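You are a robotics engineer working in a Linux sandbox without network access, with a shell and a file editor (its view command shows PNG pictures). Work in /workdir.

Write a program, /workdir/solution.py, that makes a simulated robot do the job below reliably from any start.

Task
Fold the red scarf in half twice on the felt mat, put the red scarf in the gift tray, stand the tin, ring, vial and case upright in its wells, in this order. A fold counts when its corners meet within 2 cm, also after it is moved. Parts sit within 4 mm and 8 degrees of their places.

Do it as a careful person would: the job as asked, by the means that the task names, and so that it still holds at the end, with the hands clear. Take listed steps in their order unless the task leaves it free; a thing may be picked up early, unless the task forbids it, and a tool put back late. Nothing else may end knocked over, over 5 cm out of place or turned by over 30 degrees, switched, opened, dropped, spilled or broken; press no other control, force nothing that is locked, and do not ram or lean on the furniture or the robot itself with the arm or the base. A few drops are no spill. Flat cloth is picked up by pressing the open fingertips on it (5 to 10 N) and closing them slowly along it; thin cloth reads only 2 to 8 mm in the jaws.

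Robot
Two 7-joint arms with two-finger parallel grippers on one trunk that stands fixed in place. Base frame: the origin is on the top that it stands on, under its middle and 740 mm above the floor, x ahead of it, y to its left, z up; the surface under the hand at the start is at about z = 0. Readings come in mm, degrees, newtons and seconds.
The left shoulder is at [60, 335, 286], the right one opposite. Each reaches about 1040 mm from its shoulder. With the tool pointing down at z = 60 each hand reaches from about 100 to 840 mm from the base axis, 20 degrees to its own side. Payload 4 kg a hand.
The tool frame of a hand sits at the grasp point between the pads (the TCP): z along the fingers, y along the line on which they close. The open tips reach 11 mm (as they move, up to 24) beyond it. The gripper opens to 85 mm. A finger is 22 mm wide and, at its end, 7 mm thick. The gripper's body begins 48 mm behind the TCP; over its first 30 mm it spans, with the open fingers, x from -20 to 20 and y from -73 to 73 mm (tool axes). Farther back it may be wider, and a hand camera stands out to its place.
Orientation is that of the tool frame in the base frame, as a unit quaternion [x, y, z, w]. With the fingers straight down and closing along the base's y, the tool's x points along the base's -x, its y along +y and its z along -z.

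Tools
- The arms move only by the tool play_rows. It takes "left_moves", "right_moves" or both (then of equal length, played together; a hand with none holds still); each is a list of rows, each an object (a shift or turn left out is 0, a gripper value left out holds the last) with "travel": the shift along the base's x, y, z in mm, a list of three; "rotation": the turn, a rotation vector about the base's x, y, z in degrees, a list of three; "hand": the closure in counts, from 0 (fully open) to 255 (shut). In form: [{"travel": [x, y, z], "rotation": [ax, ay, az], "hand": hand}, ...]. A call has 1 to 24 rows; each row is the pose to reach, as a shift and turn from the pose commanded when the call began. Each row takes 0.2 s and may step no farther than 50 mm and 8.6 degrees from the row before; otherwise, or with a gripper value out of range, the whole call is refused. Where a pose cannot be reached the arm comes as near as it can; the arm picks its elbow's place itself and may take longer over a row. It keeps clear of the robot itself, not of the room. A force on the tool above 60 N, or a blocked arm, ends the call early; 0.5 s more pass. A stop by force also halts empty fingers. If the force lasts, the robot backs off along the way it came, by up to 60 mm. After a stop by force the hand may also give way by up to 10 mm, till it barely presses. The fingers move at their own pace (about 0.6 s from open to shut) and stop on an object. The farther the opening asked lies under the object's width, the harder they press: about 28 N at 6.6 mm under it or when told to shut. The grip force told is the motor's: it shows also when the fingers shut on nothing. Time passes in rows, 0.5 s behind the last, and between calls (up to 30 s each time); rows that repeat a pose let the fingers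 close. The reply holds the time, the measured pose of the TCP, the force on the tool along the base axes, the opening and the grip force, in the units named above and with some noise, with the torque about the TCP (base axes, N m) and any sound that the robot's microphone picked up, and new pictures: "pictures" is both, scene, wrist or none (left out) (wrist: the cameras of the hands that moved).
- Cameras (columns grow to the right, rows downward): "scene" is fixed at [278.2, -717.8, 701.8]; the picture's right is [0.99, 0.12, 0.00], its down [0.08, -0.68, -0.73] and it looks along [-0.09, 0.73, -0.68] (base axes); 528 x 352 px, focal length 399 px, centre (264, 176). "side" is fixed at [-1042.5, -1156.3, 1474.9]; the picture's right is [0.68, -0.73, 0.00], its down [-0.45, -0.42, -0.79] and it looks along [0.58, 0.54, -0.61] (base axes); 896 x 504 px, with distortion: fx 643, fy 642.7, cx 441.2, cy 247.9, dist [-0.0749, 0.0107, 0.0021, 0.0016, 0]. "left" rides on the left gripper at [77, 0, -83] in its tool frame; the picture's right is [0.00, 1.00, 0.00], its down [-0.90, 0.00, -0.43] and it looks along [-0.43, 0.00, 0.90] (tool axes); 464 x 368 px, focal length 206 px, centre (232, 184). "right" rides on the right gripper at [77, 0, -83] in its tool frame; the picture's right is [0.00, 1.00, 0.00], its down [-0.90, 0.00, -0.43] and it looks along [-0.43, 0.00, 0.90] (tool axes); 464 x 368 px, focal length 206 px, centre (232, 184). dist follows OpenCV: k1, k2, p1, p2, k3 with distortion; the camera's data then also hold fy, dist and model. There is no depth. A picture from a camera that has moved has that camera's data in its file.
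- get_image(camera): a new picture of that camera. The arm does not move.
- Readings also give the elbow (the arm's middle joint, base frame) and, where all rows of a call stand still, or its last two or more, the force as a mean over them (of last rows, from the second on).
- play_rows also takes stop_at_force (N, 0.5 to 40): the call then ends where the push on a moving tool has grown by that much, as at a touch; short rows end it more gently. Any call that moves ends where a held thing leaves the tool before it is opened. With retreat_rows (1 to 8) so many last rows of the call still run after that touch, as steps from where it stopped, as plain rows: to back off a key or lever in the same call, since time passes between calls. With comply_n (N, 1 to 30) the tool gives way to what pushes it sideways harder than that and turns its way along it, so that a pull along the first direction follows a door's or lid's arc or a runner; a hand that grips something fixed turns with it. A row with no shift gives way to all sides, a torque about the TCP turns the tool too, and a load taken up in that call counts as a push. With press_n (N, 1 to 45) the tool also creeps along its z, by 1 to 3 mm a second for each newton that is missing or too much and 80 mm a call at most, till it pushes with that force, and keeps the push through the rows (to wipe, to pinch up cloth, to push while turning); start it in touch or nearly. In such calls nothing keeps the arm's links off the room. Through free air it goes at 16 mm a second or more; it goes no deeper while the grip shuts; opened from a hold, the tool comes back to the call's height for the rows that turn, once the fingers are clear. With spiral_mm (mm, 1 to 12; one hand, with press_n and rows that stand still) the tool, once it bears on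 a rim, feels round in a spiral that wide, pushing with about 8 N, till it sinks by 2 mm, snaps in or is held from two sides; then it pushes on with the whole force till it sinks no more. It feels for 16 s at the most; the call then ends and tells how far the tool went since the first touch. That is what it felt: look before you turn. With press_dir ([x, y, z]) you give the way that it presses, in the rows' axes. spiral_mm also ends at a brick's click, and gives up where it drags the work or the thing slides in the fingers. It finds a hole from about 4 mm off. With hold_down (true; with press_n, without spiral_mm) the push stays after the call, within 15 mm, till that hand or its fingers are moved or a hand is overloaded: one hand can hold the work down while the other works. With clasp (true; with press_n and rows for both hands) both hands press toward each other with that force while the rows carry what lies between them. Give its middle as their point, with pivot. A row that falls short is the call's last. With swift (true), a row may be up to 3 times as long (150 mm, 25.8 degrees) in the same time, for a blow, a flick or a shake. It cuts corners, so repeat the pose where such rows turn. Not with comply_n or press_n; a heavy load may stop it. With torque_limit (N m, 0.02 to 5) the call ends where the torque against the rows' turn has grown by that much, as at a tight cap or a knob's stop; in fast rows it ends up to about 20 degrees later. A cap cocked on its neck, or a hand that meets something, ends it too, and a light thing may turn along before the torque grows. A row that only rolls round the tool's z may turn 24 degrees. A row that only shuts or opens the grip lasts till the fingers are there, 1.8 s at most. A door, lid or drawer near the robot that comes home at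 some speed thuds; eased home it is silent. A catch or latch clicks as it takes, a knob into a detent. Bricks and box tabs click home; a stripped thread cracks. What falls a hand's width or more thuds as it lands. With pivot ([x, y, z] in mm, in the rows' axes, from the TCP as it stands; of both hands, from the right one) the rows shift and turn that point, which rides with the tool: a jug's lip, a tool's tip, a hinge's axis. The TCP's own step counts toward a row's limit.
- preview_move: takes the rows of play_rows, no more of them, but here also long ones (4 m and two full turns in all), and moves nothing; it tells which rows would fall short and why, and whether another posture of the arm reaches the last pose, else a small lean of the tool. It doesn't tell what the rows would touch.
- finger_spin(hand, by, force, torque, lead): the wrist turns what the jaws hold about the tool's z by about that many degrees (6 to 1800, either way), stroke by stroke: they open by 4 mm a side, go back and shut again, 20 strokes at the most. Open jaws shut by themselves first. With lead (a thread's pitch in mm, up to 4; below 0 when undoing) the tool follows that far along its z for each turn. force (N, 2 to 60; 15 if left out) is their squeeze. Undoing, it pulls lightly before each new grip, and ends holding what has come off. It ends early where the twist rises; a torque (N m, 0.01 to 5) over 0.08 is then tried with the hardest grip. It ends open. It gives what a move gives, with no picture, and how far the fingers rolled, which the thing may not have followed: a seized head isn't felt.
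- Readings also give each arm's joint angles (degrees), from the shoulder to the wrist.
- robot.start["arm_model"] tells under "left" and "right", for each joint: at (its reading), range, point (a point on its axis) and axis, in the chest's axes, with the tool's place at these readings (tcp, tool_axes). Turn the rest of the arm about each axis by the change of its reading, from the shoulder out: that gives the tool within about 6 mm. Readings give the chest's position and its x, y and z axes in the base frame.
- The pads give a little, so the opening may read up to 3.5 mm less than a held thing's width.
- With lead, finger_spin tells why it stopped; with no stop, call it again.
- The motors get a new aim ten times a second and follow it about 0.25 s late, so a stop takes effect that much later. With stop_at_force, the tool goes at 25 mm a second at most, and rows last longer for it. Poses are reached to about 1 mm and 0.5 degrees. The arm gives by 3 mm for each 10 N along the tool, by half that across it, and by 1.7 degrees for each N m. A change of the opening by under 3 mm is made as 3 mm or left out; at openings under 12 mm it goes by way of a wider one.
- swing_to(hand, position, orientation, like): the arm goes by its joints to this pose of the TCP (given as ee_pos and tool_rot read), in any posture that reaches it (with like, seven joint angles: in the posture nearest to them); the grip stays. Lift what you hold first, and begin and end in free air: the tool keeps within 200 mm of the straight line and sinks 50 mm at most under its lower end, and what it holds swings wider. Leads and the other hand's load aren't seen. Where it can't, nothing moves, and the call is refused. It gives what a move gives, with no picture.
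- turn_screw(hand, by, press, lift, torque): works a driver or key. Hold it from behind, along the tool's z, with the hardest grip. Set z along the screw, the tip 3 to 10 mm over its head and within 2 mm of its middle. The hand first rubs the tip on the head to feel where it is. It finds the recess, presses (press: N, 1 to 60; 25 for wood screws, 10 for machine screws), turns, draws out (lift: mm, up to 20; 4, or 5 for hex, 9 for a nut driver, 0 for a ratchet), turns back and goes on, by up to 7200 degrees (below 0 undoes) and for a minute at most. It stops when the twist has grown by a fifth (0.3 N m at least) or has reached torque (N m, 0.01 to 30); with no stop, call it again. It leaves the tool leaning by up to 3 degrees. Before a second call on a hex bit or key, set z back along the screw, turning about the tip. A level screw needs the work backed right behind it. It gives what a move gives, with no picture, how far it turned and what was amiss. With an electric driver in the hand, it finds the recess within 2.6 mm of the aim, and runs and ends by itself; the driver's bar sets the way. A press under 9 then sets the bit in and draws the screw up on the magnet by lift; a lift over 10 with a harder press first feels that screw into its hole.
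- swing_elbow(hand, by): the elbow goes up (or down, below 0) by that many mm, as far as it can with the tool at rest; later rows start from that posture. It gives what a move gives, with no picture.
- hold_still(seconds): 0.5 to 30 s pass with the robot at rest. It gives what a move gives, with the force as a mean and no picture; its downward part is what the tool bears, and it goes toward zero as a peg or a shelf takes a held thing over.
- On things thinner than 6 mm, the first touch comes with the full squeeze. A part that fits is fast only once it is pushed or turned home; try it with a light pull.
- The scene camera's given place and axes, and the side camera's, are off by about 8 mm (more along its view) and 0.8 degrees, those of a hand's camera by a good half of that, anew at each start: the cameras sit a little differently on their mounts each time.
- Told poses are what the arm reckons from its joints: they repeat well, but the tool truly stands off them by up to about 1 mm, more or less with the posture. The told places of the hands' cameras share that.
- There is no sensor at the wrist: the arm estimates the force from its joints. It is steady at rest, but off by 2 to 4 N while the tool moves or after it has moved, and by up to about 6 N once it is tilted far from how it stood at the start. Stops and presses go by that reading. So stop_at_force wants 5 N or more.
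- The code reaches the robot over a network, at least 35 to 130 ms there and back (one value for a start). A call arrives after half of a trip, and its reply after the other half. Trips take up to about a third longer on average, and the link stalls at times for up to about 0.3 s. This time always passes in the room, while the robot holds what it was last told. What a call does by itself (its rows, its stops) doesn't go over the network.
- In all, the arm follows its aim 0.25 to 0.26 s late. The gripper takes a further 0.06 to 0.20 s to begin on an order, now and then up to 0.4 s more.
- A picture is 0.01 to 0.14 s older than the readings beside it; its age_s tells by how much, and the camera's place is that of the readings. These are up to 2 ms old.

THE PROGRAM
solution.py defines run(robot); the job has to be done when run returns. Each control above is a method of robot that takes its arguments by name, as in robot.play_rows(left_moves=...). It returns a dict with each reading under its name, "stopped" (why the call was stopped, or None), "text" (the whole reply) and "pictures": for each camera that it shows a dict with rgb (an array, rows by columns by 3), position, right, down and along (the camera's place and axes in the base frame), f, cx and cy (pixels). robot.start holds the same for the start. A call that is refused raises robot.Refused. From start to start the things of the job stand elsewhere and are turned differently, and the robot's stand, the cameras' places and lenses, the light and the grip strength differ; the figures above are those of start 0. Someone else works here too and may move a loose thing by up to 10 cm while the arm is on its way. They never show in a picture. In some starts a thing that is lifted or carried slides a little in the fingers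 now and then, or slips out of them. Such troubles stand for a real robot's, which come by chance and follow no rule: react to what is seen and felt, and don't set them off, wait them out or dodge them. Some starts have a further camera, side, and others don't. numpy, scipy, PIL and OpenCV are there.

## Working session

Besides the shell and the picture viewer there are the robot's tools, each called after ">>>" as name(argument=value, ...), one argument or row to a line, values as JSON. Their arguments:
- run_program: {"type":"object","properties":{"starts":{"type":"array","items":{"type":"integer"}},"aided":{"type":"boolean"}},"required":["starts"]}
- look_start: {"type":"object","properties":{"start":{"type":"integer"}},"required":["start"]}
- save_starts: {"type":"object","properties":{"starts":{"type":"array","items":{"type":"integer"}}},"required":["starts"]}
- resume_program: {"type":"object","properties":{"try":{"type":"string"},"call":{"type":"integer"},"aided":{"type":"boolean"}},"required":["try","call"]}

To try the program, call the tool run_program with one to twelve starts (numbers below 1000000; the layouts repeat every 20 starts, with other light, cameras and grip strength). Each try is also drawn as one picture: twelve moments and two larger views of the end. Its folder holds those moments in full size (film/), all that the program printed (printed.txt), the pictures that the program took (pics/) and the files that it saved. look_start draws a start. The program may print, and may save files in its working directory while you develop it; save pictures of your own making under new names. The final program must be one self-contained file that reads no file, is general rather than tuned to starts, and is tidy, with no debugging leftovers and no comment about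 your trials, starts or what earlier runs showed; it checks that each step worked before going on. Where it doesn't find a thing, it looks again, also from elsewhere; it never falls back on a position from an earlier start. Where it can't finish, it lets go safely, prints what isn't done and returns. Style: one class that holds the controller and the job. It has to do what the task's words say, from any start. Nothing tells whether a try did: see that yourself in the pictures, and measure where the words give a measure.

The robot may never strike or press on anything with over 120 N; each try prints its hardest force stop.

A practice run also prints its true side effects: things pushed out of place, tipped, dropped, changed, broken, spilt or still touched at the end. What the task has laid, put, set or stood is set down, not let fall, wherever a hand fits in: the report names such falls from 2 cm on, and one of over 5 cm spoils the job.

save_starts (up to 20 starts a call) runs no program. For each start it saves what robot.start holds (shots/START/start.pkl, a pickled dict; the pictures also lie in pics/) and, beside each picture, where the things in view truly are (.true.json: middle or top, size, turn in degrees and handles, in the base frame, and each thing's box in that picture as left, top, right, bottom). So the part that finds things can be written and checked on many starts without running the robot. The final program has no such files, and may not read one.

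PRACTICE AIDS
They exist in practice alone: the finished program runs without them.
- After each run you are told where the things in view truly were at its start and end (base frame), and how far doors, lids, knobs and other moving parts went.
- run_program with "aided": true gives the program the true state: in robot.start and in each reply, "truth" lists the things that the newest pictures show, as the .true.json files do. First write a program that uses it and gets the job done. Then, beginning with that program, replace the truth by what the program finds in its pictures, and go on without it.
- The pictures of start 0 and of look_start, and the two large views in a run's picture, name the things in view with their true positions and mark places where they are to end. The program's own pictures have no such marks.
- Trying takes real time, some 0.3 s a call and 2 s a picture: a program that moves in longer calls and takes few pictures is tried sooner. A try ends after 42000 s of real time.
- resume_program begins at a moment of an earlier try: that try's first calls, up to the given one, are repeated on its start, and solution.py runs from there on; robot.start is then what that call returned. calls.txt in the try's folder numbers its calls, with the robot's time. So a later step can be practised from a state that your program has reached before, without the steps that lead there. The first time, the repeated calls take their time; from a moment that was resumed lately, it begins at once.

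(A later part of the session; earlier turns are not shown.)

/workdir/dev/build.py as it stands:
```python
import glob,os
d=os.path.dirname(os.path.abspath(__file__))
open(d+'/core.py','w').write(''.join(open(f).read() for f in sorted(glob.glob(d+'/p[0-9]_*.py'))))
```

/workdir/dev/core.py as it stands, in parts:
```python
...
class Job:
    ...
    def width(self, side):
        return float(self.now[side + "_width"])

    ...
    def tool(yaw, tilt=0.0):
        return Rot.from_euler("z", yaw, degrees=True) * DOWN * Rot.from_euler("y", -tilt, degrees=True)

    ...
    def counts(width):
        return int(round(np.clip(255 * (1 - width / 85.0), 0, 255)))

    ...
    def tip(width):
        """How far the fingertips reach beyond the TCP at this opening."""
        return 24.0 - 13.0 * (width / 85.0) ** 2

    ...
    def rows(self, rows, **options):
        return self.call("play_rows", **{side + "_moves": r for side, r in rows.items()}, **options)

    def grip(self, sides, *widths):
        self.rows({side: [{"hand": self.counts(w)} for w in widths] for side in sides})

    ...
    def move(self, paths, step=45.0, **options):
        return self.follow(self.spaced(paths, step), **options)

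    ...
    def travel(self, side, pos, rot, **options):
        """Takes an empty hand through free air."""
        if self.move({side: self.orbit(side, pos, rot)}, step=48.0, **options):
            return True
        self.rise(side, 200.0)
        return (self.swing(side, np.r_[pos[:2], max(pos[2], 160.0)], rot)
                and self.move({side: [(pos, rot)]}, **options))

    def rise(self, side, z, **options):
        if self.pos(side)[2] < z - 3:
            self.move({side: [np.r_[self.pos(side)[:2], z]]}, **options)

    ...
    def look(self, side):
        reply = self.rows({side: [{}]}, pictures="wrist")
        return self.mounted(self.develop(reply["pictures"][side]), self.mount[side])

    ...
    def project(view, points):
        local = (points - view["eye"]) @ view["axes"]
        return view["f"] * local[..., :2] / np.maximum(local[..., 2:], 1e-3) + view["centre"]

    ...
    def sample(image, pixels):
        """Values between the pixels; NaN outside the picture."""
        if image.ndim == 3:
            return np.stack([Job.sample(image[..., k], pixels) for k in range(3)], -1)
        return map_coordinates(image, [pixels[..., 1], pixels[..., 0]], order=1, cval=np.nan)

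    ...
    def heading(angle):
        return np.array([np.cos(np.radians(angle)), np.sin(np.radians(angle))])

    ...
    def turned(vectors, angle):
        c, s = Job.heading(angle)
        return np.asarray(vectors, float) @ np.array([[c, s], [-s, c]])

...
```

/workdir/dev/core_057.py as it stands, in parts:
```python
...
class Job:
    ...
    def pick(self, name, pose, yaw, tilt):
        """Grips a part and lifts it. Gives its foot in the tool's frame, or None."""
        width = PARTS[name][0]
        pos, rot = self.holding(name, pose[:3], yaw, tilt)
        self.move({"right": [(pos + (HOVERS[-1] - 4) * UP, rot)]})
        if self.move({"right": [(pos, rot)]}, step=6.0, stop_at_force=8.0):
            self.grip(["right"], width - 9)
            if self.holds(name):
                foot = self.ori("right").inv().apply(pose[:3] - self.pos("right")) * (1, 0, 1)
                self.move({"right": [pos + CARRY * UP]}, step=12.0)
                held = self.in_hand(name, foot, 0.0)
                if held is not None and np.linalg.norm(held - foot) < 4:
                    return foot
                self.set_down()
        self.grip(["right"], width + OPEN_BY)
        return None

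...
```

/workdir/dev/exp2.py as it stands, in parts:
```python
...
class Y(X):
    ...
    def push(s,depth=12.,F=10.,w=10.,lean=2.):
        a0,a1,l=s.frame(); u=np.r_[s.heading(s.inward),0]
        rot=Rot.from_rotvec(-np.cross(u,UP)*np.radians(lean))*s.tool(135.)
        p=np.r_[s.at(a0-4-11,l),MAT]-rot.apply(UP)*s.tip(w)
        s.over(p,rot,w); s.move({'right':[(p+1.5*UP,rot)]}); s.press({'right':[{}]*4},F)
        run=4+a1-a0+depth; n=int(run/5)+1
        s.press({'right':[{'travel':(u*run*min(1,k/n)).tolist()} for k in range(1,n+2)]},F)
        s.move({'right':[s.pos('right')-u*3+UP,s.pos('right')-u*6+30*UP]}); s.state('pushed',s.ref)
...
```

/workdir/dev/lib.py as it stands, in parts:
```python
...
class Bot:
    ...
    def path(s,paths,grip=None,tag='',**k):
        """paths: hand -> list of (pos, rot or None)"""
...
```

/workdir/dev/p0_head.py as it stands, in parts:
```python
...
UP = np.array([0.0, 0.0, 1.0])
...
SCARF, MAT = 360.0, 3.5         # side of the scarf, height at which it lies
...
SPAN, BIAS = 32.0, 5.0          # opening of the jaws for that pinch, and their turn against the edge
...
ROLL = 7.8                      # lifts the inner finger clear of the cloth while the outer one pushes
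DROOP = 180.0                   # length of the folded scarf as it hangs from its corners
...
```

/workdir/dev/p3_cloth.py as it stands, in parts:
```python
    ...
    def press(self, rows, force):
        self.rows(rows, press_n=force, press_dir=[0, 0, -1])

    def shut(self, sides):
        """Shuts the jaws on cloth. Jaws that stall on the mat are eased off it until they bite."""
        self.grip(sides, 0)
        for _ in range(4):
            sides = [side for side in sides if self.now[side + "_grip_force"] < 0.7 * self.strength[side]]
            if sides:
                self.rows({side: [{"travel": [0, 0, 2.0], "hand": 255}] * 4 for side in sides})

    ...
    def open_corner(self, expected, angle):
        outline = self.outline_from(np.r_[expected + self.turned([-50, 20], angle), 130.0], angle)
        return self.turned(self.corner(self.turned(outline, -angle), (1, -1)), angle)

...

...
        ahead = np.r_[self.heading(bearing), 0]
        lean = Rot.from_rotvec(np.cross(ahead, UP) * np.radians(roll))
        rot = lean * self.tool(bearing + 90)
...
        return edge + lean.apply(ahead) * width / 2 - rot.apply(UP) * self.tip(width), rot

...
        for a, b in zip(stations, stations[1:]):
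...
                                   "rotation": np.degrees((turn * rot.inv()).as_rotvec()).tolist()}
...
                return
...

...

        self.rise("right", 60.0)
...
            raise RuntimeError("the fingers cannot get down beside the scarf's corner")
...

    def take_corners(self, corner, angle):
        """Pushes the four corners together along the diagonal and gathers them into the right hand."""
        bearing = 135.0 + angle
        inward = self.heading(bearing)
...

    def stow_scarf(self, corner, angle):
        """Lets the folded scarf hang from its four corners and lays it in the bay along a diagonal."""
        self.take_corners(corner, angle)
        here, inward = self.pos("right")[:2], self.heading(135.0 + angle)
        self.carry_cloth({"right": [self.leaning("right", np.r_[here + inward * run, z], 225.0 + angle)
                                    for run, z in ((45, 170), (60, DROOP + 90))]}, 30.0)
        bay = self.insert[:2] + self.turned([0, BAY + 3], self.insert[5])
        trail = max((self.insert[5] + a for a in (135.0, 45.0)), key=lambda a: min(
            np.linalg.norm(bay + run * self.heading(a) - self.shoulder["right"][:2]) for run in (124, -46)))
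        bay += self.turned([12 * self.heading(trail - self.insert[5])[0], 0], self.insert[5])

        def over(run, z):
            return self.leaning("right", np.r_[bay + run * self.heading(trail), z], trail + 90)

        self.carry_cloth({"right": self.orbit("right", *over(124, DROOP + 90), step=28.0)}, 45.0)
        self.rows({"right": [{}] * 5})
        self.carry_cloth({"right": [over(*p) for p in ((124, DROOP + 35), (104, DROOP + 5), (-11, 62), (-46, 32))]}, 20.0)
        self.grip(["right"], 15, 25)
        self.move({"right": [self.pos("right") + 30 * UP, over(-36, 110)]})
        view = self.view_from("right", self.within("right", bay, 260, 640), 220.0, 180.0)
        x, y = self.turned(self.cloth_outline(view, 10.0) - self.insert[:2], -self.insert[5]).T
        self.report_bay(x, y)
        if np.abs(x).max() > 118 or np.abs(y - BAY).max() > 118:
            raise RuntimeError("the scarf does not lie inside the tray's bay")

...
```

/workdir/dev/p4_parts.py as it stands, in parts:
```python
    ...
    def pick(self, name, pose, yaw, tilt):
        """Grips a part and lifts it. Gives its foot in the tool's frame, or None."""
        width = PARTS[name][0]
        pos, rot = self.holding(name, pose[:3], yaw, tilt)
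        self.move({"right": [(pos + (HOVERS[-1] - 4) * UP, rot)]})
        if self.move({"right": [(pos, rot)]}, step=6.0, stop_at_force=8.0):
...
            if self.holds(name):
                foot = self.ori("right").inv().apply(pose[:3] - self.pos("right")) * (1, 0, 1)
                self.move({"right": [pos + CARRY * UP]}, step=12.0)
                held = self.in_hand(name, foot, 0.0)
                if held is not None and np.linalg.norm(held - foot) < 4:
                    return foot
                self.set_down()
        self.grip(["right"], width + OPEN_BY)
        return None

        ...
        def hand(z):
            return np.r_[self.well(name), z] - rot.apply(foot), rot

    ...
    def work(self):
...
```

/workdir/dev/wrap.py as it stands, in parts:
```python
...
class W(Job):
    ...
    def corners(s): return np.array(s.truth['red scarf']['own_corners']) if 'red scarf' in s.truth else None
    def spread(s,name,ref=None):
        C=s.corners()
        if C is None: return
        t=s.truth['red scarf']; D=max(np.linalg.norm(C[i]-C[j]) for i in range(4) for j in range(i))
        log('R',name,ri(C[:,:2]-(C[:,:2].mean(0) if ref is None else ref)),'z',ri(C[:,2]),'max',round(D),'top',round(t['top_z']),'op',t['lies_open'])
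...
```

```bash
cd /workdir && python3 - <<'EOF'
import re
p=open('dev/p3_cloth.py').read()
a=p.index('    def blade(self'); b=p.index('    def stow_scarf(self')
new='''    def blade(self, corner, bearing, run, width=GATHER, roll=ROLL, above=0.0):
        """The right hand's pose when its outer finger stands on the mat, so far from the corner along the bearing."""
        ahead = np.r_[self.heading(bearing), 0]
        lean = Rot.from_rotvec(np.cross(ahead, UP) * np.radians(roll))
        rot = lean * self.tool(bearing + 90)
        edge = np.r_[corner, MAT + above + 7 * np.sin(np.radians(roll))] + run * ahead
        return edge + lean.apply(ahead) * width / 2 - rot.apply(UP) * self.tip(width), rot

    def plough(self, corner, bearing, stations, force):
        """Slides the outer finger, pressed on the mat, through stations of run, opening and roll."""
        steps = [stations[0]]
        for a, b in zip(stations, stations[1:]):
            steps += list(np.linspace(a, b, int(np.ceil((np.abs(np.subtract(b, a)) / (8, 8, 3)).max())) + 1)[1:])
        while len(steps) > 1:
            poses = [self.blade(corner, bearing, *step) for step in steps]
            (start, rot), *ahead = poses
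            self.press({"right": [{"hand": self.counts(step[1]), "travel": (pos - start).tolist(),
                                   "rotation": np.degrees((turn * rot.inv()).as_rotvec()).tolist()}
                                  for step, (pos, turn) in zip(steps[1:], ahead)]}, force)
            if not self.now["stopped"]:
                return
            steps = steps[1 + int(np.argmin([np.linalg.norm(pos[:2] - self.pos("right")[:2]) for pos, _ in ahead])):]

    def buckle(self, corner, bearing):
        """Skims the upper tips back and drags the lowest one, so that it rises from the mat for the next push."""
        def at(run, above):
            return self.blade(corner, bearing, run, above=above)

        self.rise("right", 60.0)
        if not (self.travel("right", *at(-8, 35), grip=GATHER) and self.move({"right": [at(-8, 3)]}, step=14.0)):
            raise RuntimeError("the fingers cannot get down beside the scarf's corner")
        self.move({"right": [at(-8, -1.0), at(0, -0.8), at(24, 2.6), at(28, -1.0)]}, step=5.0)
        self.plough(corner, bearing, [(28, GATHER, ROLL), (44, GATHER, ROLL)], 10.0)
        self.rows({"right": [{"travel": np.r_[-self.heading(bearing) * back, up].tolist()}
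                             for back, up in ((6, 8), (12, 22), (30, 24))]})
        self.move({"right": [at(-8, 20), at(-8, 2)]}, step=14.0)

    def take_corners(self, corner, angle):
        """Pushes the four corners together along the diagonal and gathers them into the right hand."""
        bearing = 135.0 + angle
        inward = self.heading(bearing)
        for _ in range(3):
            self.buckle(corner, bearing)
            self.press({"right": [{}] * 4}, 12.0)
            self.plough(corner, bearing, [(-8, GATHER, ROLL), (42, GATHER, ROLL), (74, 32, ROLL), (94, 12, 0),
                                          (100, 6, 0)], 12.0)
            self.shut(["right"])
            spot = self.pos("right")
            self.move({"right": [spot + np.r_[inward * run, up] for run, up in ((3, 15), (20, 40), (55, 55))]}, step=15.0)
            if self.width("right") > 0.25 and not self.left_behind(bearing):
                return
            self.move({"right": [spot + np.r_[-inward * run, up] for run, up in ((0, 45), (50, 25), (70, 5))]}, step=15.0)
            self.grip(["right"], 15, 25)
            self.rise("right", 100.0)
            corner = self.open_corner(corner, angle)
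        raise RuntimeError("the fingers do not get all layers of the scarf")

    def left_behind(self, bearing):
        """Whether cloth still lies on the mat behind the hand that has lifted the corners."""
        view = self.look("right")
        patch = self.pos("right")[:2] + self.turned(np.mgrid[-75:-50:2, -70:70:2].reshape(2, -1).T, bearing)
        tones = self.sample(view["tones"], self.project(view, np.c_[patch, np.full(len(patch), MAT)]))
        return np.mean((tones[:, 1] > 0.65) & (tones[:, 2] > -0.25)) > 0.08

'''
open('dev/p3_cloth.py','w').write(p[:a]+new+p[b:])
h=open('dev/p0_head.py').read()
h=h.replace('''NUDGE, GATHER = 44.0, 64.0      # how far the four corners are pushed together, and the opening that takes them
ROLL = 5.0  ''','''GATHER = 64.0                   # opening of the jaws that gather the four corners
ROLL = 7.8  ''')
open('dev/p0_head.py','w').write(h)
w=open('dev/wrap.py').read()
w=w.replace('''    def plough(s,st):
        super().plough(st); s.spread('plough',np.array(st[-1][:2]))
''','')
open('dev/wrap.py','w').write(w)
q=open('dev/p4_parts.py').read()
q=q.replace('''self.grip(["right"], width - 9)''','''self.grip(["right"], width - np.interp(self.strength["right"], (20, 32), (9, 2)))''')
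open('dev/p4_parts.py','w').write(q)
EOF
python3 dev/build.py; cat > solution.py <<'EOF'
import sys; sys.path.insert(0,'/workdir/dev')
from wrap import *
def run(robot): W(robot).work()
EOF
cp solution.py dev/full_wrapper.py; grep -h 'R var' runs/109_start*/log.txt | awk '{printf "%s ",$4}'; echo; grep -h ' pick \]' runs/109_start{44,46,54}/log.txt | grep -o 'w[0-9.]* g[0-9]*' | head -30 | tr '\n' ';'
```

```text
34.6 34.7 17.5 26.8 22.1 28.2 33.6 27.1 30.5 22.6 32.0 27.9 
w66.5 g0;w66.5 g0;w49.9 g35;w49.9 g36;w48.0 g0;w48.0 g0;w31.6 g36;w31.6 g36;w38.9 g0;w38.9 g0;w22.8 g36;w22.8 g35;w60.0 g0;w60.0 g0;w40.4 g28;w40.4 g28;w66.0 g0;w66.0 g0;w49.5 g35;w49.5 g35;w48.3 g0;w48.3 g0;w31.2 g35;w31.2 g35;w38.7 g0;w38.7 g0;w22.8 g35;w22.8 g35;w60.3 g0;w60.3 g0;
```

```bash
cd /workdir && grep -H 'R in_hand case' runs/109_start*/log.txt | sed 's/runs\/109_start//; s/\/log.txt:R in_hand case//' | head -40; ls runs/109_start46/ | grep in_hand | tr '\n' ' '
```

```text
41 seen [0.0,0.0,-1.4] 0.44 true [0.7,0.4,-0.2] tilt 0
41 seen [0.0,0.0,-2.0] 0.42 true [1.5,0.1,-0.2] tilt 0
42 seen [0.0,0.0,-5.5] 0.39 true [-0.3,0.8,0.4] tilt 0
42 seen [0.0,0.0,-6.4] 0.4 true [-0.3,0.4,-0.1] tilt 1
42 seen [0.0,0.0,-5.5] 0.42 true [-0.3,1.1,0.1] tilt 0
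42 seen [0.0,0.0,-4.6] 0.42 true [0.4,0.1,0.6] tilt 0
42 seen [0.0,0.0,-5.1] 0.38 true [-0.6,0.6,0.2] tilt 0
42 seen [0.0,0.0,-8.8] 0.38 true [-0.0,1.6,-0.1] tilt 0
42 seen [0.0,0.0,-4.9] 0.41 true [-0.4,0.4,-0.1] tilt 0
42 seen [0.0,0.0,-4.9] 0.41 true [-0.3,0.4,-0.3] tilt 0
42 seen [0.0,0.0,-4.4] 0.39 true [-0.3,0.3,0.5] tilt 0
42 seen [0.0,0.0,-4.7] 0.41 true [0.5,-0.0,0.1] tilt 1
42 seen [0.0,0.0,-5.0] 0.39 true [-0.2,0.4,0.6] tilt 0
46 seen [0.0,0.0,-0.1] 0.56 true [-0.2,-0.0,0.0] tilt 0
46 seen [0.0,0.0,-0.9] 0.49 true [-0.0,0.2,0.5] tilt 0
49 seen [0.0,0.0,-0.1] 0.77 true [0.1,-0.8,0.7] tilt 0
49 seen [0.0,0.0,-0.1] 0.68 true [-0.8,-0.0,-0.1] tilt 0
51 seen [0.0,0.0,0.1] 0.55 true [0.1,0.2,0.6] tilt 0
51 seen [0.0,0.0,-0.3] 0.43 true [-0.8,0.3,0.3] tilt 0
54 seen [0.0,0.0,-0.4] 0.48 true [-0.1,-0.7,-0.6] tilt 0
54 seen [0.0,0.0,-0.5] 0.47 true [-0.9,0.1,-0.0] tilt 0
55 seen [0.0,0.0,0.2] 0.62 true [-0.2,-1.4,-0.5] tilt 0
55 seen [0.0,0.0,-0.0] 0.57 true [-1.0,0.4,0.3] tilt 0
56 seen [0.0,0.0,-0.5] 0.71 true [-0.2,0.6,0.4] tilt 0
56 seen [0.0,0.0,-0.2] 0.51 true [-0.4,0.3,-0.1] tilt 0
58 seen [0.0,0.0,0.0] 0.83 true [1.0,-0.1,0.0] tilt 0
58 seen [0.0,0.0,-0.3] 0.82 true [0.3,-0.3,0.4] tilt 0
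v086_in_hand_right.pkl v086_in_hand_right.png v089_in_hand_right.pkl v089_in_hand_right.png v108_in_hand_right.pkl v108_in_hand_right.png v111_in_hand_right.pkl v111_in_hand_right.png v130_in_hand_right.pkl v130_in_hand_right.png v133_in_hand_right.pkl v133_in_hand_right.png v152_in_hand_right.pkl v152_in_hand_right.png v156_in_hand_right.pkl v156_in_hand_right.png 
```

>>> run_program(
  starts=[60,61,62,63,64,65,66,67,68,69,70,71],
  aided=true,
)

```text
start 60: the program ran to its end; ended at 220 s after 111 calls; force stops 0; side effects: none; picture: runs/148_start60/film.png
truly, at the start (base frame, mm): red scarf middle [400.0, 353.0, 3.0], its own corners [[220.0, 533.0, 3.0], [220.0, 173.0, 3.0], [580.0, 173.0, 3.0], [580.0, 533.0, 3.0]], 100% lying open; felt mat top [460.0, 373.0, 3.0], turned 90.0 degrees; gift tray top [292.0, -38.0, 4.0], turned 90.0 degrees; hair pin tin middle [81.0, -224.0, 13.0], turned -163.0 degrees; wooden scarf ring middle [187.0, -309.0, 13.0], turned 4.0 degrees; glitter vial middle [101.0, -143.0, 21.0], turned -26.0 degrees; brooch case middle [392.0, -306.0, 15.0], turned -133.0 degrees; small wicker basket middle [504.0, -79.0, 20.0], turned -91.0 degrees; gift tray middle [292.0, -78.0, 15.0], turned -90.0 degrees; hair stick pattern card middle [619.0, -645.0, 133.0], turned -90.0 degrees; bare hair stick middle [232.0, -447.0, 22.0], turned -90.0 degrees; bare hair stick middle [232.0, -485.0, 22.0], turned -90.0 degrees; stick rest middle [210.0, -485.0, 11.0], turned -90.0 degrees
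truly, at the end (base frame, mm): red scarf middle [283.0, -44.0, 14.0], its own corners [[334.0, -64.0, 19.0], [312.0, -78.0, 5.0], [314.0, -76.0, 7.0], [322.0, -68.0, 4.0]], 19% lying open; felt mat top [460.0, 373.0, 3.0], turned 90.0 degrees; gift tray top [292.0, -38.0, 4.0], turned 90.0 degrees; hair pin tin middle [157.0, -218.0, 13.0], turned -45.0 degrees; wooden scarf ring middle [187.0, -309.0, 13.0], turned 4.0 degrees; glitter vial middle [101.0, -143.0, 21.0], turned -26.0 degrees; brooch case middle [392.0, -306.0, 15.0], turned -133.0 degrees; small wicker basket middle [504.0, -79.0, 20.0], turned -91.0 degrees; folded teal t-shirt middle [345.0, 768.0, 31.0], turned -89.0 degrees; folded teal t-shirt middle [355.0, 772.0, 10.0], turned -91.0 degrees
Stopped: the tin is not in sight. Not done: tin, ring, vial, case.

start 61: the program ran to its end; ended at 313 s after 172 calls; force stops 0; side effects: none; picture: runs/148_start61/film.png
truly, at the start (base frame, mm): red scarf middle [400.0, 353.0, 3.0], its own corners [[220.0, 533.0, 3.0], [220.0, 173.0, 3.0], [580.0, 173.0, 3.0], [580.0, 533.0, 3.0]], 100% lying open; felt mat top [460.0, 373.0, 3.0], turned 90.0 degrees; gift tray top [292.0, -37.0, 4.0], turned 90.0 degrees; hair pin tin middle [217.0, -318.0, 13.0], turned 50.0 degrees; wooden scarf ring middle [302.0, -301.0, 13.0], turned -33.0 degrees; glitter vial middle [503.0, -315.0, 21.0], turned 85.0 degrees; brooch case middle [396.0, -309.0, 15.0], turned -169.0 degrees; small wicker basket middle [566.0, -109.0, 20.0], turned -74.0 degrees; gift tray middle [292.0, -77.0, 15.0], turned -90.0 degrees; bare hair stick middle [232.0, -446.0, 22.0], turned -90.0 degrees; bare hair stick middle [232.0, -484.0, 22.0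], turned -90.0 degrees
truly, at the end (base frame, mm): red scarf middle [283.0, -44.0, 12.0], its own corners [[324.0, -74.0, 26.0], [306.0, -95.0, 4.0], [319.0, -75.0, 4.0], [324.0, -72.0, 4.0]], 20% lying open; felt mat top [460.0, 373.0, 3.0], turned 90.0 degrees; gift tray top [293.0, -40.0, 4.0], turned 90.0 degrees; hair pin tin middle [368.0, -187.0, 21.0], turned 34.0 degrees; wooden scarf ring middle [310.0, -188.0, 21.0], turned -93.0 degrees; glitter vial middle [266.0, -187.0, 29.0], turned -6.0 degrees; brooch case middle [216.0, -187.0, 23.0], turned 90.0 degrees; gift tray middle [293.0, -80.0, 15.0], turned -90.0 degrees; bare hair stick middle [232.0, -446.0, 22.0], turned -90.0 degrees; small wicker basket middle [566.0, -109.0, 20.0], turned -74.0 degrees; bare hair stick middle [232.0, -484.0, 22.0], turned -90.0 degrees; stick rest middle [210.0, -485.0, 11.0], turned -90.0 degrees; folded teal t-shirt middle [345.0, 768.0, 31.0], turned -89.0 degrees; bare hair stick middle [232.0, -522.0, 22.0], turned -90.0 degrees; folded teal t-shirt middle [355.0, 772.0, 10.0], turned -91.0 degrees
The scarf lies folded in the tray and the four parts stand in their wells.

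start 62: the program ran to its end; ended at 265 s after 140 calls; force stops 0; side effects: none; picture: runs/148_start62/film.png
truly, at the start (base frame, mm): red scarf middle [400.0, 153.0, 3.0], its own corners [[220.0, 333.0, 3.0], [220.0, -27.0, 3.0], [580.0, -27.0, 3.0], [580.0, 333.0, 3.0]], 100% lying open; felt mat top [460.0, 173.0, 3.0], turned 90.0 degrees; gift tray top [292.0, -238.0, 4.0], turned 90.0 degrees; hair pin tin middle [545.0, -533.0, 13.0], turned -57.0 degrees; wooden scarf ring middle [162.0, -542.0, 13.0], turned -142.0 degrees; glitter vial middle [369.0, -502.0, 21.0], turned 82.0 degrees; brooch case middle [301.0, -531.0, 15.0], turned -171.0 degrees; hair stick pattern card middle [619.0, -845.0, 133.0], turned -90.0 degrees; bare hair stick middle [232.0, -647.0, 22.0], turned -90.0 degrees; bare hair stick middle [232.0, -685.0, 22.0], turned -90.0 degrees; bare hair stick middle [232.0, -723.0, 22.0], turned -90.0 degrees; stick rest middle [210.0, -685.0, 11.0], turned -90.0 degrees; small wicker basket middle [531.0, -291.0, 20.0], turned -88.0 degrees; gift tray middle [292.0, -278.0, 15.0], turned -90.0 degrees; pearl bead middle [260.0, -830.0, 11.0], turned -90.0 degrees; pearl bead middle [210.0, -830.0, 11.0], turned -90.0 degrees
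truly, at the end (base frame, mm): red scarf middle [287.0, -243.0, 12.0], its own corners [[325.0, -274.0, 9.0], [317.0, -271.0, 7.0], [316.0, -274.0, 6.0], [327.0, -272.0, 8.0]], 20% lying open; felt mat top [460.0, 173.0, 3.0], turned 90.0 degrees; gift tray top [292.0, -238.0, 4.0], turned 90.0 degrees; hair pin tin middle [367.0, -384.0, 24.0], turned -158.0 degrees; wooden scarf ring middle [162.0, -542.0, 13.0], turned -142.0 degrees; glitter vial middle [369.0, -502.0, 21.0], turned 82.0 degrees; brooch case middle [301.0, -531.0, 15.0], turned -171.0 degrees; small wicker basket middle [531.0, -291.0, 20.0], turned -88.0 degrees; folded teal t-shirt middle [345.0, 568.0, 31.0], turned -89.0 degrees; folded teal t-shirt middle [355.0, 572.0, 10.0], turned -91.0 degrees
Stopped: the tin is not in sight. Not done: tin, ring, vial, case.

start 63: the program ran to its end; ended at 339 s after 180 calls; force stops 0; side effects: none; picture: runs/148_start63/film.png
truly, at the start (base frame, mm): red scarf middle [400.0, 353.0, 3.0], its own corners [[220.0, 533.0, 3.0], [220.0, 173.0, 3.0], [580.0, 173.0, 3.0], [580.0, 533.0, 3.0]], 100% lying open; felt mat top [460.0, 373.0, 3.0], turned 90.0 degrees; gift tray top [292.0, -38.0, 4.0], turned 90.0 degrees; hair pin tin middle [21.0, -241.0, 13.0], turned 1.0 degrees; wooden scarf ring middle [322.0, -288.0, 13.0], turned 91.0 degrees; glitter vial middle [374.0, -270.0, 21.0], turned -58.0 degrees; brooch case middle [108.0, -138.0, 15.0], turned 102.0 degrees; small wicker basket middle [523.0, -125.0, 20.0], turned -90.0 degrees; gift tray middle [292.0, -78.0, 15.0], turned -90.0 degrees; bare hair stick middle [232.0, -447.0, 22.0], turned -90.0 degrees
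truly, at the end (base frame, mm): red scarf middle [290.0, -45.0, 13.0], its own corners [[327.0, -69.0, 4.0], [317.0, -75.0, 4.0], [315.0, -78.0, 4.0], [320.0, -74.0, 4.0]], 18% lying open; felt mat top [460.0, 373.0, 3.0], turned 90.0 degrees; gift tray top [292.0, -38.0, 4.0], turned 90.0 degrees; hair pin tin middle [366.0, -184.0, 21.0], turned -89.0 degrees; wooden scarf ring middle [309.0, -184.0, 21.0], turned 0.0 degrees; glitter vial middle [265.0, -184.0, 29.0], turned -147.0 degrees; brooch case middle [216.0, -185.0, 23.0], turned 0.0 degrees; gift tray middle [292.0, -78.0, 15.0], turned -90.0 degrees; small wicker basket middle [523.0, -125.0, 20.0], turned -90.0 degrees; bare hair stick middle [232.0, -447.0, 22.0], turned -90.0 degrees; bare hair stick middle [232.0, -485.0, 22.0], turned -90.0 degrees; stick rest middle [210.0, -485.0, 11.0], turned -90.0 degrees; folded teal t-shirt middle [345.0, 768.0, 31.0], turned -89.0 degrees; bare hair stick middle [232.0, -523.0, 22.0], turned -90.0 degrees; folded teal t-shirt middle [355.0, 772.0, 10.0], turned -91.0 degrees
The scarf lies folded in the tray and the four parts stand in their wells.

start 64: the program crashed; ended at 327 s after 183 calls; force stops 0; side effects: none; picture: runs/148_start64/film.png
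truly, at the start (base frame, mm): red scarf middle [400.0, 53.0, 3.0], its own corners [[220.0, 233.0, 3.0], [220.0, -127.0, 3.0], [580.0, -127.0, 3.0], [580.0, 233.0, 3.0]], 100% lying open; felt mat top [460.0, 73.0, 3.0], turned 90.0 degrees; gift tray top [292.0, -338.0, 4.0], turned 90.0 degrees; hair pin tin middle [565.0, -610.0, 13.0], turned 148.0 degrees; wooden scarf ring middle [143.0, -638.0, 13.0], turned 179.0 degrees; glitter vial middle [202.0, -559.0, 21.0], turned -104.0 degrees; brooch case middle [487.0, -625.0, 15.0], turned 161.0 degrees; bare hair stick middle [232.0, -747.0, 22.0], turned -90.0 degrees; bare hair stick middle [232.0, -785.0, 22.0], turned -90.0 degrees; small wicker basket middle [498.0, -391.0, 20.0], turned -91.0 degrees; gift tray middle [292.0, -378.0, 15.0], turned -90.0 degrees; stick rest middle [210.0, -785.0, 11.0], turned -90.0 degrees; bare hair stick middle [232.0, -823.0, 22.0], turned -90.0 degrees; hair stick pattern card middle [619.0, -945.0, 133.0], turned -90.0 degrees; pearl bead middle [260.0, -930.0, 11.0], turned -90.0 degrees
truly, at the end (base frame, mm): red scarf middle [271.0, -315.0, 20.0], its own corners [[340.0, -259.0, 5.0], [246.0, -339.0, 6.0], [230.0, -344.0, 4.0], [232.0, -332.0, 17.0]], 13% lying open; gift tray top [292.0, -339.0, 4.0], turned 90.0 degrees; hair pin tin middle [367.0, -485.0, 21.0], turned 65.0 degrees; wooden scarf ring middle [309.0, -485.0, 21.0], turned -91.0 degrees; glitter vial middle [202.0, -559.0, 21.0], turned -104.0 degrees; brooch case middle [487.0, -625.0, 15.0], turned 161.0 degrees; gift tray middle [292.0, -379.0, 15.0], turned -90.0 degrees; bare hair stick middle [232.0, -747.0, 22.0], turned -90.0 degrees; bare hair stick middle [232.0, -785.0,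 22.0], turned -90.0 degrees; stick rest middle [210.0, -785.0, 11.0], turned -90.0 degrees; bare hair stick middle [232.0, -823.0, 22.0], turned -90.0 degrees; small wicker basket middle [498.0, -391.0, 20.0], turned -91.0 degrees; folded teal t-shirt middle [345.0, 468.0, 31.0], turned -89.0 degrees; folded teal t-shirt middle [355.0, 472.0, 10.0], turned -91.0 degrees; pearl bead middle [210.0, -930.0, 11.0], turned -90.0 degrees; spacer bead middle [160.0, -930.0, 8.0], turned -90.0 degrees
Traceback (most recent call last):
  File "solution.py", line 3, in run
    def run(robot): W(robot).work()
                    ~~~~~~~~~~~~~^^
  File "/workdir/dev/core.py", line 1052, in work
    self.stand_parts()
    ~~~~~~~~~~~~~~~~^^
  File "/workdir/dev/core.py", line 1027, in stand_parts
    self.stand(waiting[0], views)
    ~~~~~~~~~~^^^^^^^^^^^^^^^^^^^
  File "/workdir/dev/core.py", line 1007, in stand
    grasp = self.approach(name)
  File "/workdir/dev/core.py", line 929, in approach
    mistaken += [pose[:2]] * (level == 0)
                ~~~~~~~~~~~^~~~~~~~~~~~~~
TypeError: can't multiply sequence by non-int of type 'numpy.bool'

start 65: the program ran to its end; ended at 313 s after 171 calls; force stops 0; side effects: none; picture: runs/148_start65/film.png
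truly, at the start (base frame, mm): red scarf middle [400.0, 353.0, 3.0], its own corners [[220.0, 533.0, 3.0], [220.0, 173.0, 3.0], [580.0, 173.0, 3.0], [580.0, 533.0, 3.0]], 100% lying open; felt mat top [460.0, 373.0, 3.0], turned 90.0 degrees; gift tray top [292.0, -37.0, 4.0], turned 90.0 degrees; hair pin tin middle [571.0, -369.0, 13.0], turned -5.0 degrees; wooden scarf ring middle [125.0, -100.0, 13.0], turned -146.0 degrees; glitter vial middle [258.0, -361.0, 21.0], turned -35.0 degrees; brooch case middle [419.0, -350.0, 15.0], turned 14.0 degrees; small wicker basket middle [527.0, -110.0, 20.0], turned -92.0 degrees; gift tray middle [292.0, -77.0, 15.0], turned -90.0 degrees; bare hair stick middle [232.0, -446.0, 22.0], turned -90.0 degrees
truly, at the end (base frame, mm): red scarf middle [288.0, -37.0, 12.0], its own corners [[345.0, -73.0, 26.0], [323.0, -75.0, 4.0], [317.0, -71.0, 7.0], [321.0, -69.0, 5.0]], 20% lying open; felt mat top [460.0, 373.0, 3.0], turned 90.0 degrees; gift tray top [293.0, -38.0, 4.0], turned 90.0 degrees; hair pin tin middle [368.0, -184.0, 21.0], turned -96.0 degrees; wooden scarf ring middle [309.0, -184.0, 21.0], turned 124.0 degrees; glitter vial middle [266.0, -183.0, 29.0], turned 10.0 degrees; brooch case middle [216.0, -184.0, 23.0], turned -90.0 degrees; gift tray middle [293.0, -78.0, 15.0], turned -90.0 degrees; small wicker basket middle [527.0, -110.0, 20.0], turned -92.0 degrees; bare hair stick middle [232.0, -446.0, 22.0], turned -90.0 degrees; bare hair stick middle [232.0, -484.0, 22.0], turned -90.0 degrees; stick rest middle [210.0, -485.0, 11.0], turned -90.0 degrees; folded teal t-shirt middle [345.0, 768.0, 31.0], turned -89.0 degrees; bare hair stick middle [232.0, -522.0, 22.0], turned -90.0 degrees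; folded teal t-shirt middle [355.0, 772.0, 10.0], turned -91.0 degrees
The scarf lies folded in the tray and the four parts stand in their wells.

start 66: the program ran to its end; ended at 216 s after 106 calls; force stops 0; side effects: none; picture: runs/148_start66/film.png
truly, at the start (base frame, mm): red scarf middle [400.0, -47.0, 3.0], its own corners [[220.0, 133.0, 3.0], [220.0, -227.0, 3.0], [580.0, -227.0, 3.0], [580.0, 133.0, 3.0]], 100% lying open; felt mat top [460.0, -27.0, 3.0], turned 90.0 degrees; gift tray top [292.0, -438.0, 4.0], turned 90.0 degrees; hair pin tin middle [269.0, -767.0, 13.0], turned 86.0 degrees; wooden scarf ring middle [412.0, -722.0, 13.0], turned 141.0 degrees; glitter vial middle [91.0, -730.0, 21.0], turned -140.0 degrees; brooch case middle [123.0, -661.0, 15.0], turned 90.0 degrees; bare hair stick middle [232.0, -847.0, 22.0], turned -90.0 degrees; bare hair stick middle [232.0, -885.0, 22.0], turned -90.0 degrees; stick rest middle [210.0, -885.0, 11.0], turned -90.0 degrees; bare hair stick middle [232.0, -923.0, 22.0], turned -90.0 degrees; gift tray middle [292.0, -478.0, 15.0], turned -90.0 degrees
truly, at the end (base frame, mm): red scarf middle [404.0, -78.0, 13.0], its own corners [[467.0, -122.0, 14.0], [402.0, -50.0, 5.0], [407.0, -53.0, 9.0], [463.0, -122.0, 12.0]], 23% lying open; felt mat top [460.0, -27.0, 3.0], turned 90.0 degrees; gift tray top [292.0, -438.0, 4.0], turned 90.0 degrees; hair pin tin middle [269.0, -767.0, 13.0], turned 86.0 degrees; wooden scarf ring middle [412.0, -722.0, 13.0], turned 141.0 degrees; glitter vial middle [91.0, -730.0, 21.0], turned -140.0 degrees; brooch case middle [123.0, -661.0, 15.0], turned 90.0 degrees; folded teal t-shirt middle [345.0, 368.0, 31.0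], turned -89.0 degrees; folded teal t-shirt middle [355.0, 372.0, 10.0], turned -91.0 degrees; small wicker basket middle [496.0, -487.0, 20.0], turned -90.0 degrees; gift tray middle [292.0, -478.0, 15.0], turned -90.0 degrees
Stopped: the fingers do not get all layers of the scarf. Not done: scarf in the tray, tin, ring, vial, case.

start 67: the program ran to its end; ended at 307 s after 168 calls; force stops 0; side effects: none; picture: runs/148_start67/film.png
truly, at the start (base frame, mm): red scarf middle [400.0, 353.0, 3.0], its own corners [[220.0, 533.0, 3.0], [220.0, 173.0, 3.0], [580.0, 173.0, 3.0], [580.0, 533.0, 3.0]], 100% lying open; felt mat top [460.0, 373.0, 3.0], turned 90.0 degrees; gift tray top [292.0, -37.0, 4.0], turned 90.0 degrees; hair pin tin middle [210.0, -329.0, 13.0], turned -32.0 degrees; wooden scarf ring middle [321.0, -326.0, 13.0], turned -25.0 degrees; glitter vial middle [134.0, -225.0, 21.0], turned 160.0 degrees; brooch case middle [548.0, -322.0, 15.0], turned -35.0 degrees; small wicker basket middle [529.0, -102.0, 20.0], turned -93.0 degrees; gift tray middle [292.0, -77.0, 15.0], turned -90.0 degrees; bare hair stick middle [232.0, -446.0, 22.0], turned -90.0 degrees
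truly, at the end (base frame, mm): red scarf middle [286.0, -38.0, 13.0], its own corners [[324.0, -67.0, 6.0], [318.0, -73.0, 6.0], [318.0, -73.0, 5.0], [319.0, -71.0, 4.0]], 20% lying open; felt mat top [460.0, 373.0, 3.0], turned 90.0 degrees; gift tray top [293.0, -39.0, 4.0], turned 90.0 degrees; hair pin tin middle [366.0, -185.0, 21.0], turned -62.0 degrees; wooden scarf ring middle [308.0, -185.0, 21.0], turned -111.0 degrees; glitter vial middle [265.0, -185.0, 29.0], turned 101.0 degrees; brooch case middle [215.0, -185.0, 23.0], turned -90.0 degrees; gift tray middle [293.0, -79.0, 15.0], turned -90.0 degrees; small wicker basket middle [529.0, -102.0, 20.0], turned -93.0 degrees; bare hair stick middle [232.0, -446.0, 22.0], turned -90.0 degrees; bare hair stick middle [232.0, -484.0, 22.0], turned -90.0 degrees; stick rest middle [210.0, -485.0, 11.0], turned -90.0 degrees; folded teal t-shirt middle [345.0, 768.0, 31.0], turned -89.0 degrees; bare hair stick middle [232.0, -522.0, 22.0], turned -90.0 degrees; folded teal t-shirt middle [355.0, 772.0, 10.0], turned -91.0 degrees
The scarf lies folded in the tray and the four parts stand in their wells.

start 68: the program ran to its end; ended at 338 s after 176 calls; force stops 0; side effects: none; picture: runs/148_start68/film.png
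truly, at the start (base frame, mm): red scarf middle [400.0, 353.0, 3.0], its own corners [[220.0, 533.0, 3.0], [220.0, 173.0, 3.0], [580.0, 173.0, 3.0], [580.0, 533.0, 3.0]], 100% lying open; felt mat top [460.0, 373.0, 3.0], turned 90.0 degrees; gift tray top [292.0, -38.0, 4.0], turned 90.0 degrees; hair pin tin middle [267.0, -333.0, 13.0], turned -120.0 degrees; wooden scarf ring middle [85.0, -215.0, 13.0], turned -64.0 degrees; glitter vial middle [418.0, -371.0, 21.0], turned 118.0 degrees; brooch case middle [506.0, -316.0, 15.0], turned 105.0 degrees; small wicker basket middle [502.0, -87.0, 20.0], turned -92.0 degrees; gift tray middle [292.0, -78.0, 15.0], turned -90.0 degrees; bare hair stick middle [232.0, -447.0, 22.0], turned -90.0 degrees
truly, at the end (base frame, mm): red scarf middle [294.0, -47.0, 13.0], its own corners [[323.0, -80.0, 10.0], [323.0, -76.0, 5.0], [317.0, -78.0, 6.0], [321.0, -77.0, 4.0]], 20% lying open; felt mat top [460.0, 373.0, 3.0], turned 90.0 degrees; gift tray top [292.0, -39.0, 4.0], turned 90.0 degrees; hair pin tin middle [366.0, -186.0, 21.0], turned 148.0 degrees; wooden scarf ring middle [309.0, -186.0, 21.0], turned -154.0 degrees; glitter vial middle [265.0, -186.0, 29.0], turned 28.0 degrees; brooch case middle [216.0, -186.0, 23.0], turned 0.0 degrees; gift tray middle [292.0, -79.0, 15.0], turned -90.0 degrees; small wicker basket middle [502.0, -87.0, 20.0], turned -92.0 degrees; bare hair stick middle [232.0, -447.0, 22.0], turned -90.0 degrees; bare hair stick middle [232.0, -485.0, 22.0], turned -90.0 degrees; stick rest middle [210.0, -485.0, 11.0], turned -90.0 degrees; folded teal t-shirt middle [345.0, 768.0, 31.0], turned -89.0 degrees; bare hair stick middle [232.0, -523.0, 22.0], turned -90.0 degrees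; folded teal t-shirt middle [355.0, 772.0, 10.0], turned -91.0 degrees
The scarf lies folded in the tray and the four parts stand in their wells.

start 69: the program ran to its end; ended at 302 s after 167 calls; force stops 0; side effects: none; picture: runs/148_start69/film.png
truly, at the start (base frame, mm): red scarf middle [350.0, -97.0, 3.0], its own corners [[170.0, 83.0, 3.0], [170.0, -277.0, 3.0], [530.0, -277.0, 3.0], [530.0, 83.0, 3.0]], 100% lying open; felt mat top [410.0, -77.0, 3.0], turned 90.0 degrees; gift tray top [242.0, -488.0, 4.0], turned 90.0 degrees; hair pin tin middle [11.0, -748.0, 13.0], turned 102.0 degrees; wooden scarf ring middle [230.0, -786.0, 13.0], turned 176.0 degrees; glitter vial middle [86.0, -677.0, 21.0], turned -39.0 degrees; brooch case middle [464.0, -746.0, 15.0], turned -91.0 degrees; small wicker basket middle [462.0, -536.0, 20.0], turned -96.0 degrees; gift tray middle [242.0, -528.0, 15.0], turned -90.0 degrees; folded teal t-shirt middle [295.0, 318.0, 31.0], turned -89.0 degrees; folded teal t-shirt middle [305.0, 322.0, 10.0], turned -91.0 degrees
truly, at the end (base frame, mm): red scarf middle [239.0, -487.0, 12.0], its own corners [[216.0, -527.0, 4.0], [214.0, -518.0, 4.0], [212.0, -522.0, 4.0], [215.0, -526.0, 5.0]], 20% lying open; felt mat top [410.0, -77.0, 3.0], turned 90.0 degrees; gift tray top [241.0, -488.0, 4.0], turned 90.0 degrees; hair pin tin middle [317.0, -634.0, 21.0], turned -168.0 degrees; wooden scarf ring middle [258.0, -635.0, 21.0], turned 86.0 degrees; glitter vial middle [215.0, -635.0, 29.0], turned 52.0 degrees; brooch case middle [164.0, -635.0, 23.0], turned -180.0 degrees; gift tray middle [241.0, -528.0, 15.0], turned -90.0 degrees; small wicker basket middle [462.0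, -536.0, 20.0], turned -96.0 degrees; folded teal t-shirt middle [295.0, 318.0, 31.0], turned -89.0 degrees; bare hair stick middle [182.0, -897.0, 22.0], turned -90.0 degrees; folded teal t-shirt middle [305.0, 322.0, 10.0], turned -91.0 degrees; bare hair stick middle [182.0, -935.0, 22.0], turned -90.0 degrees; stick rest middle [160.0, -935.0, 11.0], turned -90.0 degrees; bare hair stick middle [182.0, -973.0, 22.0], turned -90.0 degrees; teal t-shirt middle [598.0, 402.0, 40.0], its own corners (two of the hem, then the upper outer ends) [[519.0, 397.0, 9.0], [591.0, 406.0, 9.0], [647.0, 303.0, 9.0], [543.0, 479.0, 9.0]], the middle of its top edge [682.0, 379.0, 13.0], 20% lying open
The scarf lies folded in the tray and the four parts stand in their wells.

start 70: the program ran to its end; ended at 736 s after 420 calls; force stops 0; side effects: none; picture: runs/148_start70/film.png
truly, at the start (base frame, mm): red scarf middle [400.0, 353.0, 3.0], its own corners [[220.0, 533.0, 3.0], [220.0, 173.0, 3.0], [580.0, 173.0, 3.0], [580.0, 533.0, 3.0]], 100% lying open; felt mat top [460.0, 373.0, 3.0], turned 90.0 degrees; gift tray top [292.0, -37.0, 4.0], turned 90.0 degrees; hair pin tin middle [593.0, -300.0, 13.0], turned 20.0 degrees; wooden scarf ring middle [355.0, -286.0, 13.0], turned 100.0 degrees; glitter vial middle [115.0, -228.0, 21.0], turned -153.0 degrees; brooch case middle [450.0, -291.0, 15.0], turned 18.0 degrees; small wicker basket middle [512.0, -85.0, 20.0], turned -89.0 degrees; gift tray middle [292.0, -77.0, 15.0], turned -90.0 degrees; bare hair stick middle [232.0, -446.0, 22.0], turned -90.0 degrees; bare hair stick middle [232.0, -484.0, 22.0], turned -90.0 degrees; stick rest middle [210.0, -485.0, 11.0], turned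 -90.0 degrees
truly, at the end (base frame, mm): red scarf middle [286.0, -51.0, 12.0], its own corners [[330.0, -73.0, 11.0], [316.0, -82.0, 4.0], [318.0, -80.0, 5.0], [319.0, -78.0, 4.0]], 21% lying open; felt mat top [460.0, 373.0, 3.0], turned 90.0 degrees; gift tray top [293.0, -39.0, 4.0], turned 90.0 degrees; hair pin tin middle [367.0, -185.0, 21.0], turned -70.0 degrees; wooden scarf ring middle [309.0, -186.0, 21.0], turned 12.0 degrees; glitter vial middle [266.0, -185.0, 29.0], turned 131.0 degrees; brooch case middle [450.0, -291.0, 15.0], turned 18.0 degrees; bare hair stick middle [232.0, -446.0, 22.0], turned -90.0 degrees; bare hair stick middle [232.0, -484.0, 22.0], turned -90.0 degrees; stick rest middle [210.0, -485.0, 11.0], turned -90.0 degrees; spacer bead middle [160.0, -630.0, 8.0], turned -90.0 degrees; folded teal t-shirt middle [345.0, 768.0, 31.0], turned -89.0 degrees; gift tray middle [293.0, -79.0, 15.0], turned -90.0 degrees; bead tray middle [210.0, -730.0, 5.0], turned -90.0 degrees; folded teal t-shirt middle [355.0, 772.0, 10.0], turned -91.0 degrees
Stopped: the ring is not in sight. Not done: ring, case.

start 71: the program ran to its end; ended at 359 s after 193 calls; force stops 0; side effects: none; picture: runs/148_start71/film.png
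truly, at the start (base frame, mm): red scarf middle [400.0, 53.0, 3.0], its own corners [[220.0, 233.0, 3.0], [220.0, -127.0, 3.0], [580.0, -127.0, 3.0], [580.0, 233.0, 3.0]], 100% lying open; felt mat top [460.0, 73.0, 3.0], turned 90.0 degrees; gift tray top [292.0, -338.0, 4.0], turned 90.0 degrees; hair pin tin middle [388.0, -616.0, 13.0], turned -72.0 degrees; wooden scarf ring middle [167.0, -580.0, 13.0], turned 93.0 degrees; glitter vial middle [100.0, -637.0, 21.0], turned 35.0 degrees; brooch case middle [512.0, -626.0, 15.0], turned 39.0 degrees; bare hair stick middle [232.0, -823.0, 22.0], turned -90.0 degrees; bare hair stick middle [232.0, -785.0, 22.0], turned -90.0 degrees; bare hair stick middle [232.0, -747.0, 22.0], turned -90.0 degrees; stick rest middle [210.0, -785.0, 11.0], turned -90.0 degrees; spacer bead middle [160.0, -930.0, 8.0], turned -90.0 degrees; pearl bead middle [210.0, -930.0, 11.0], turned -90.0 degrees; pearl bead middle [260.0, -930.0, 11.0], turned -90.0 degrees; bead tray middle [210.0, -1030.0, 5.0], turned -90.0 degrees; small wicker basket middle [522.0, -392.0, 20.0], turned -99.0 degrees
truly, at the end (base frame, mm): red scarf middle [292.0, -335.0, 12.0], its own corners [[266.0, -370.0, 8.0], [270.0, -368.0, 7.0], [267.0, -362.0, 8.0], [267.0, -366.0, 6.0]], 20% lying open; felt mat top [460.0, 73.0, 3.0], turned 90.0 degrees; gift tray top [292.0, -339.0, 4.0], turned 90.0 degrees; hair pin tin middle [366.0, -486.0, 21.0], turned -163.0 degrees; wooden scarf ring middle [308.0, -486.0, 21.0], turned -175.0 degrees; glitter vial middle [264.0, -486.0, 29.0], turned 124.0 degrees; brooch case middle [214.0, -484.0, 23.0], turned 90.0 degrees; gift tray middle [292.0, -379.0, 15.0], turned -90.0 degrees; small wicker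 basket middle [522.0, -392.0, 20.0], turned -99.0 degrees; bare hair stick middle [232.0, -747.0, 22.0], turned -90.0 degrees; folded teal t-shirt middle [345.0, 468.0, 31.0], turned -89.0 degrees; bare hair stick middle [232.0, -785.0, 22.0], turned -90.0 degrees; folded teal t-shirt middle [355.0, 472.0, 10.0], turned -91.0 degrees; stick rest middle [210.0, -785.0, 11.0], turned -90.0 degrees; bare hair stick middle [232.0, -823.0, 22.0], turned -90.0 degrees
The scarf lies folded in the tray and the four parts stand in their wells.
```

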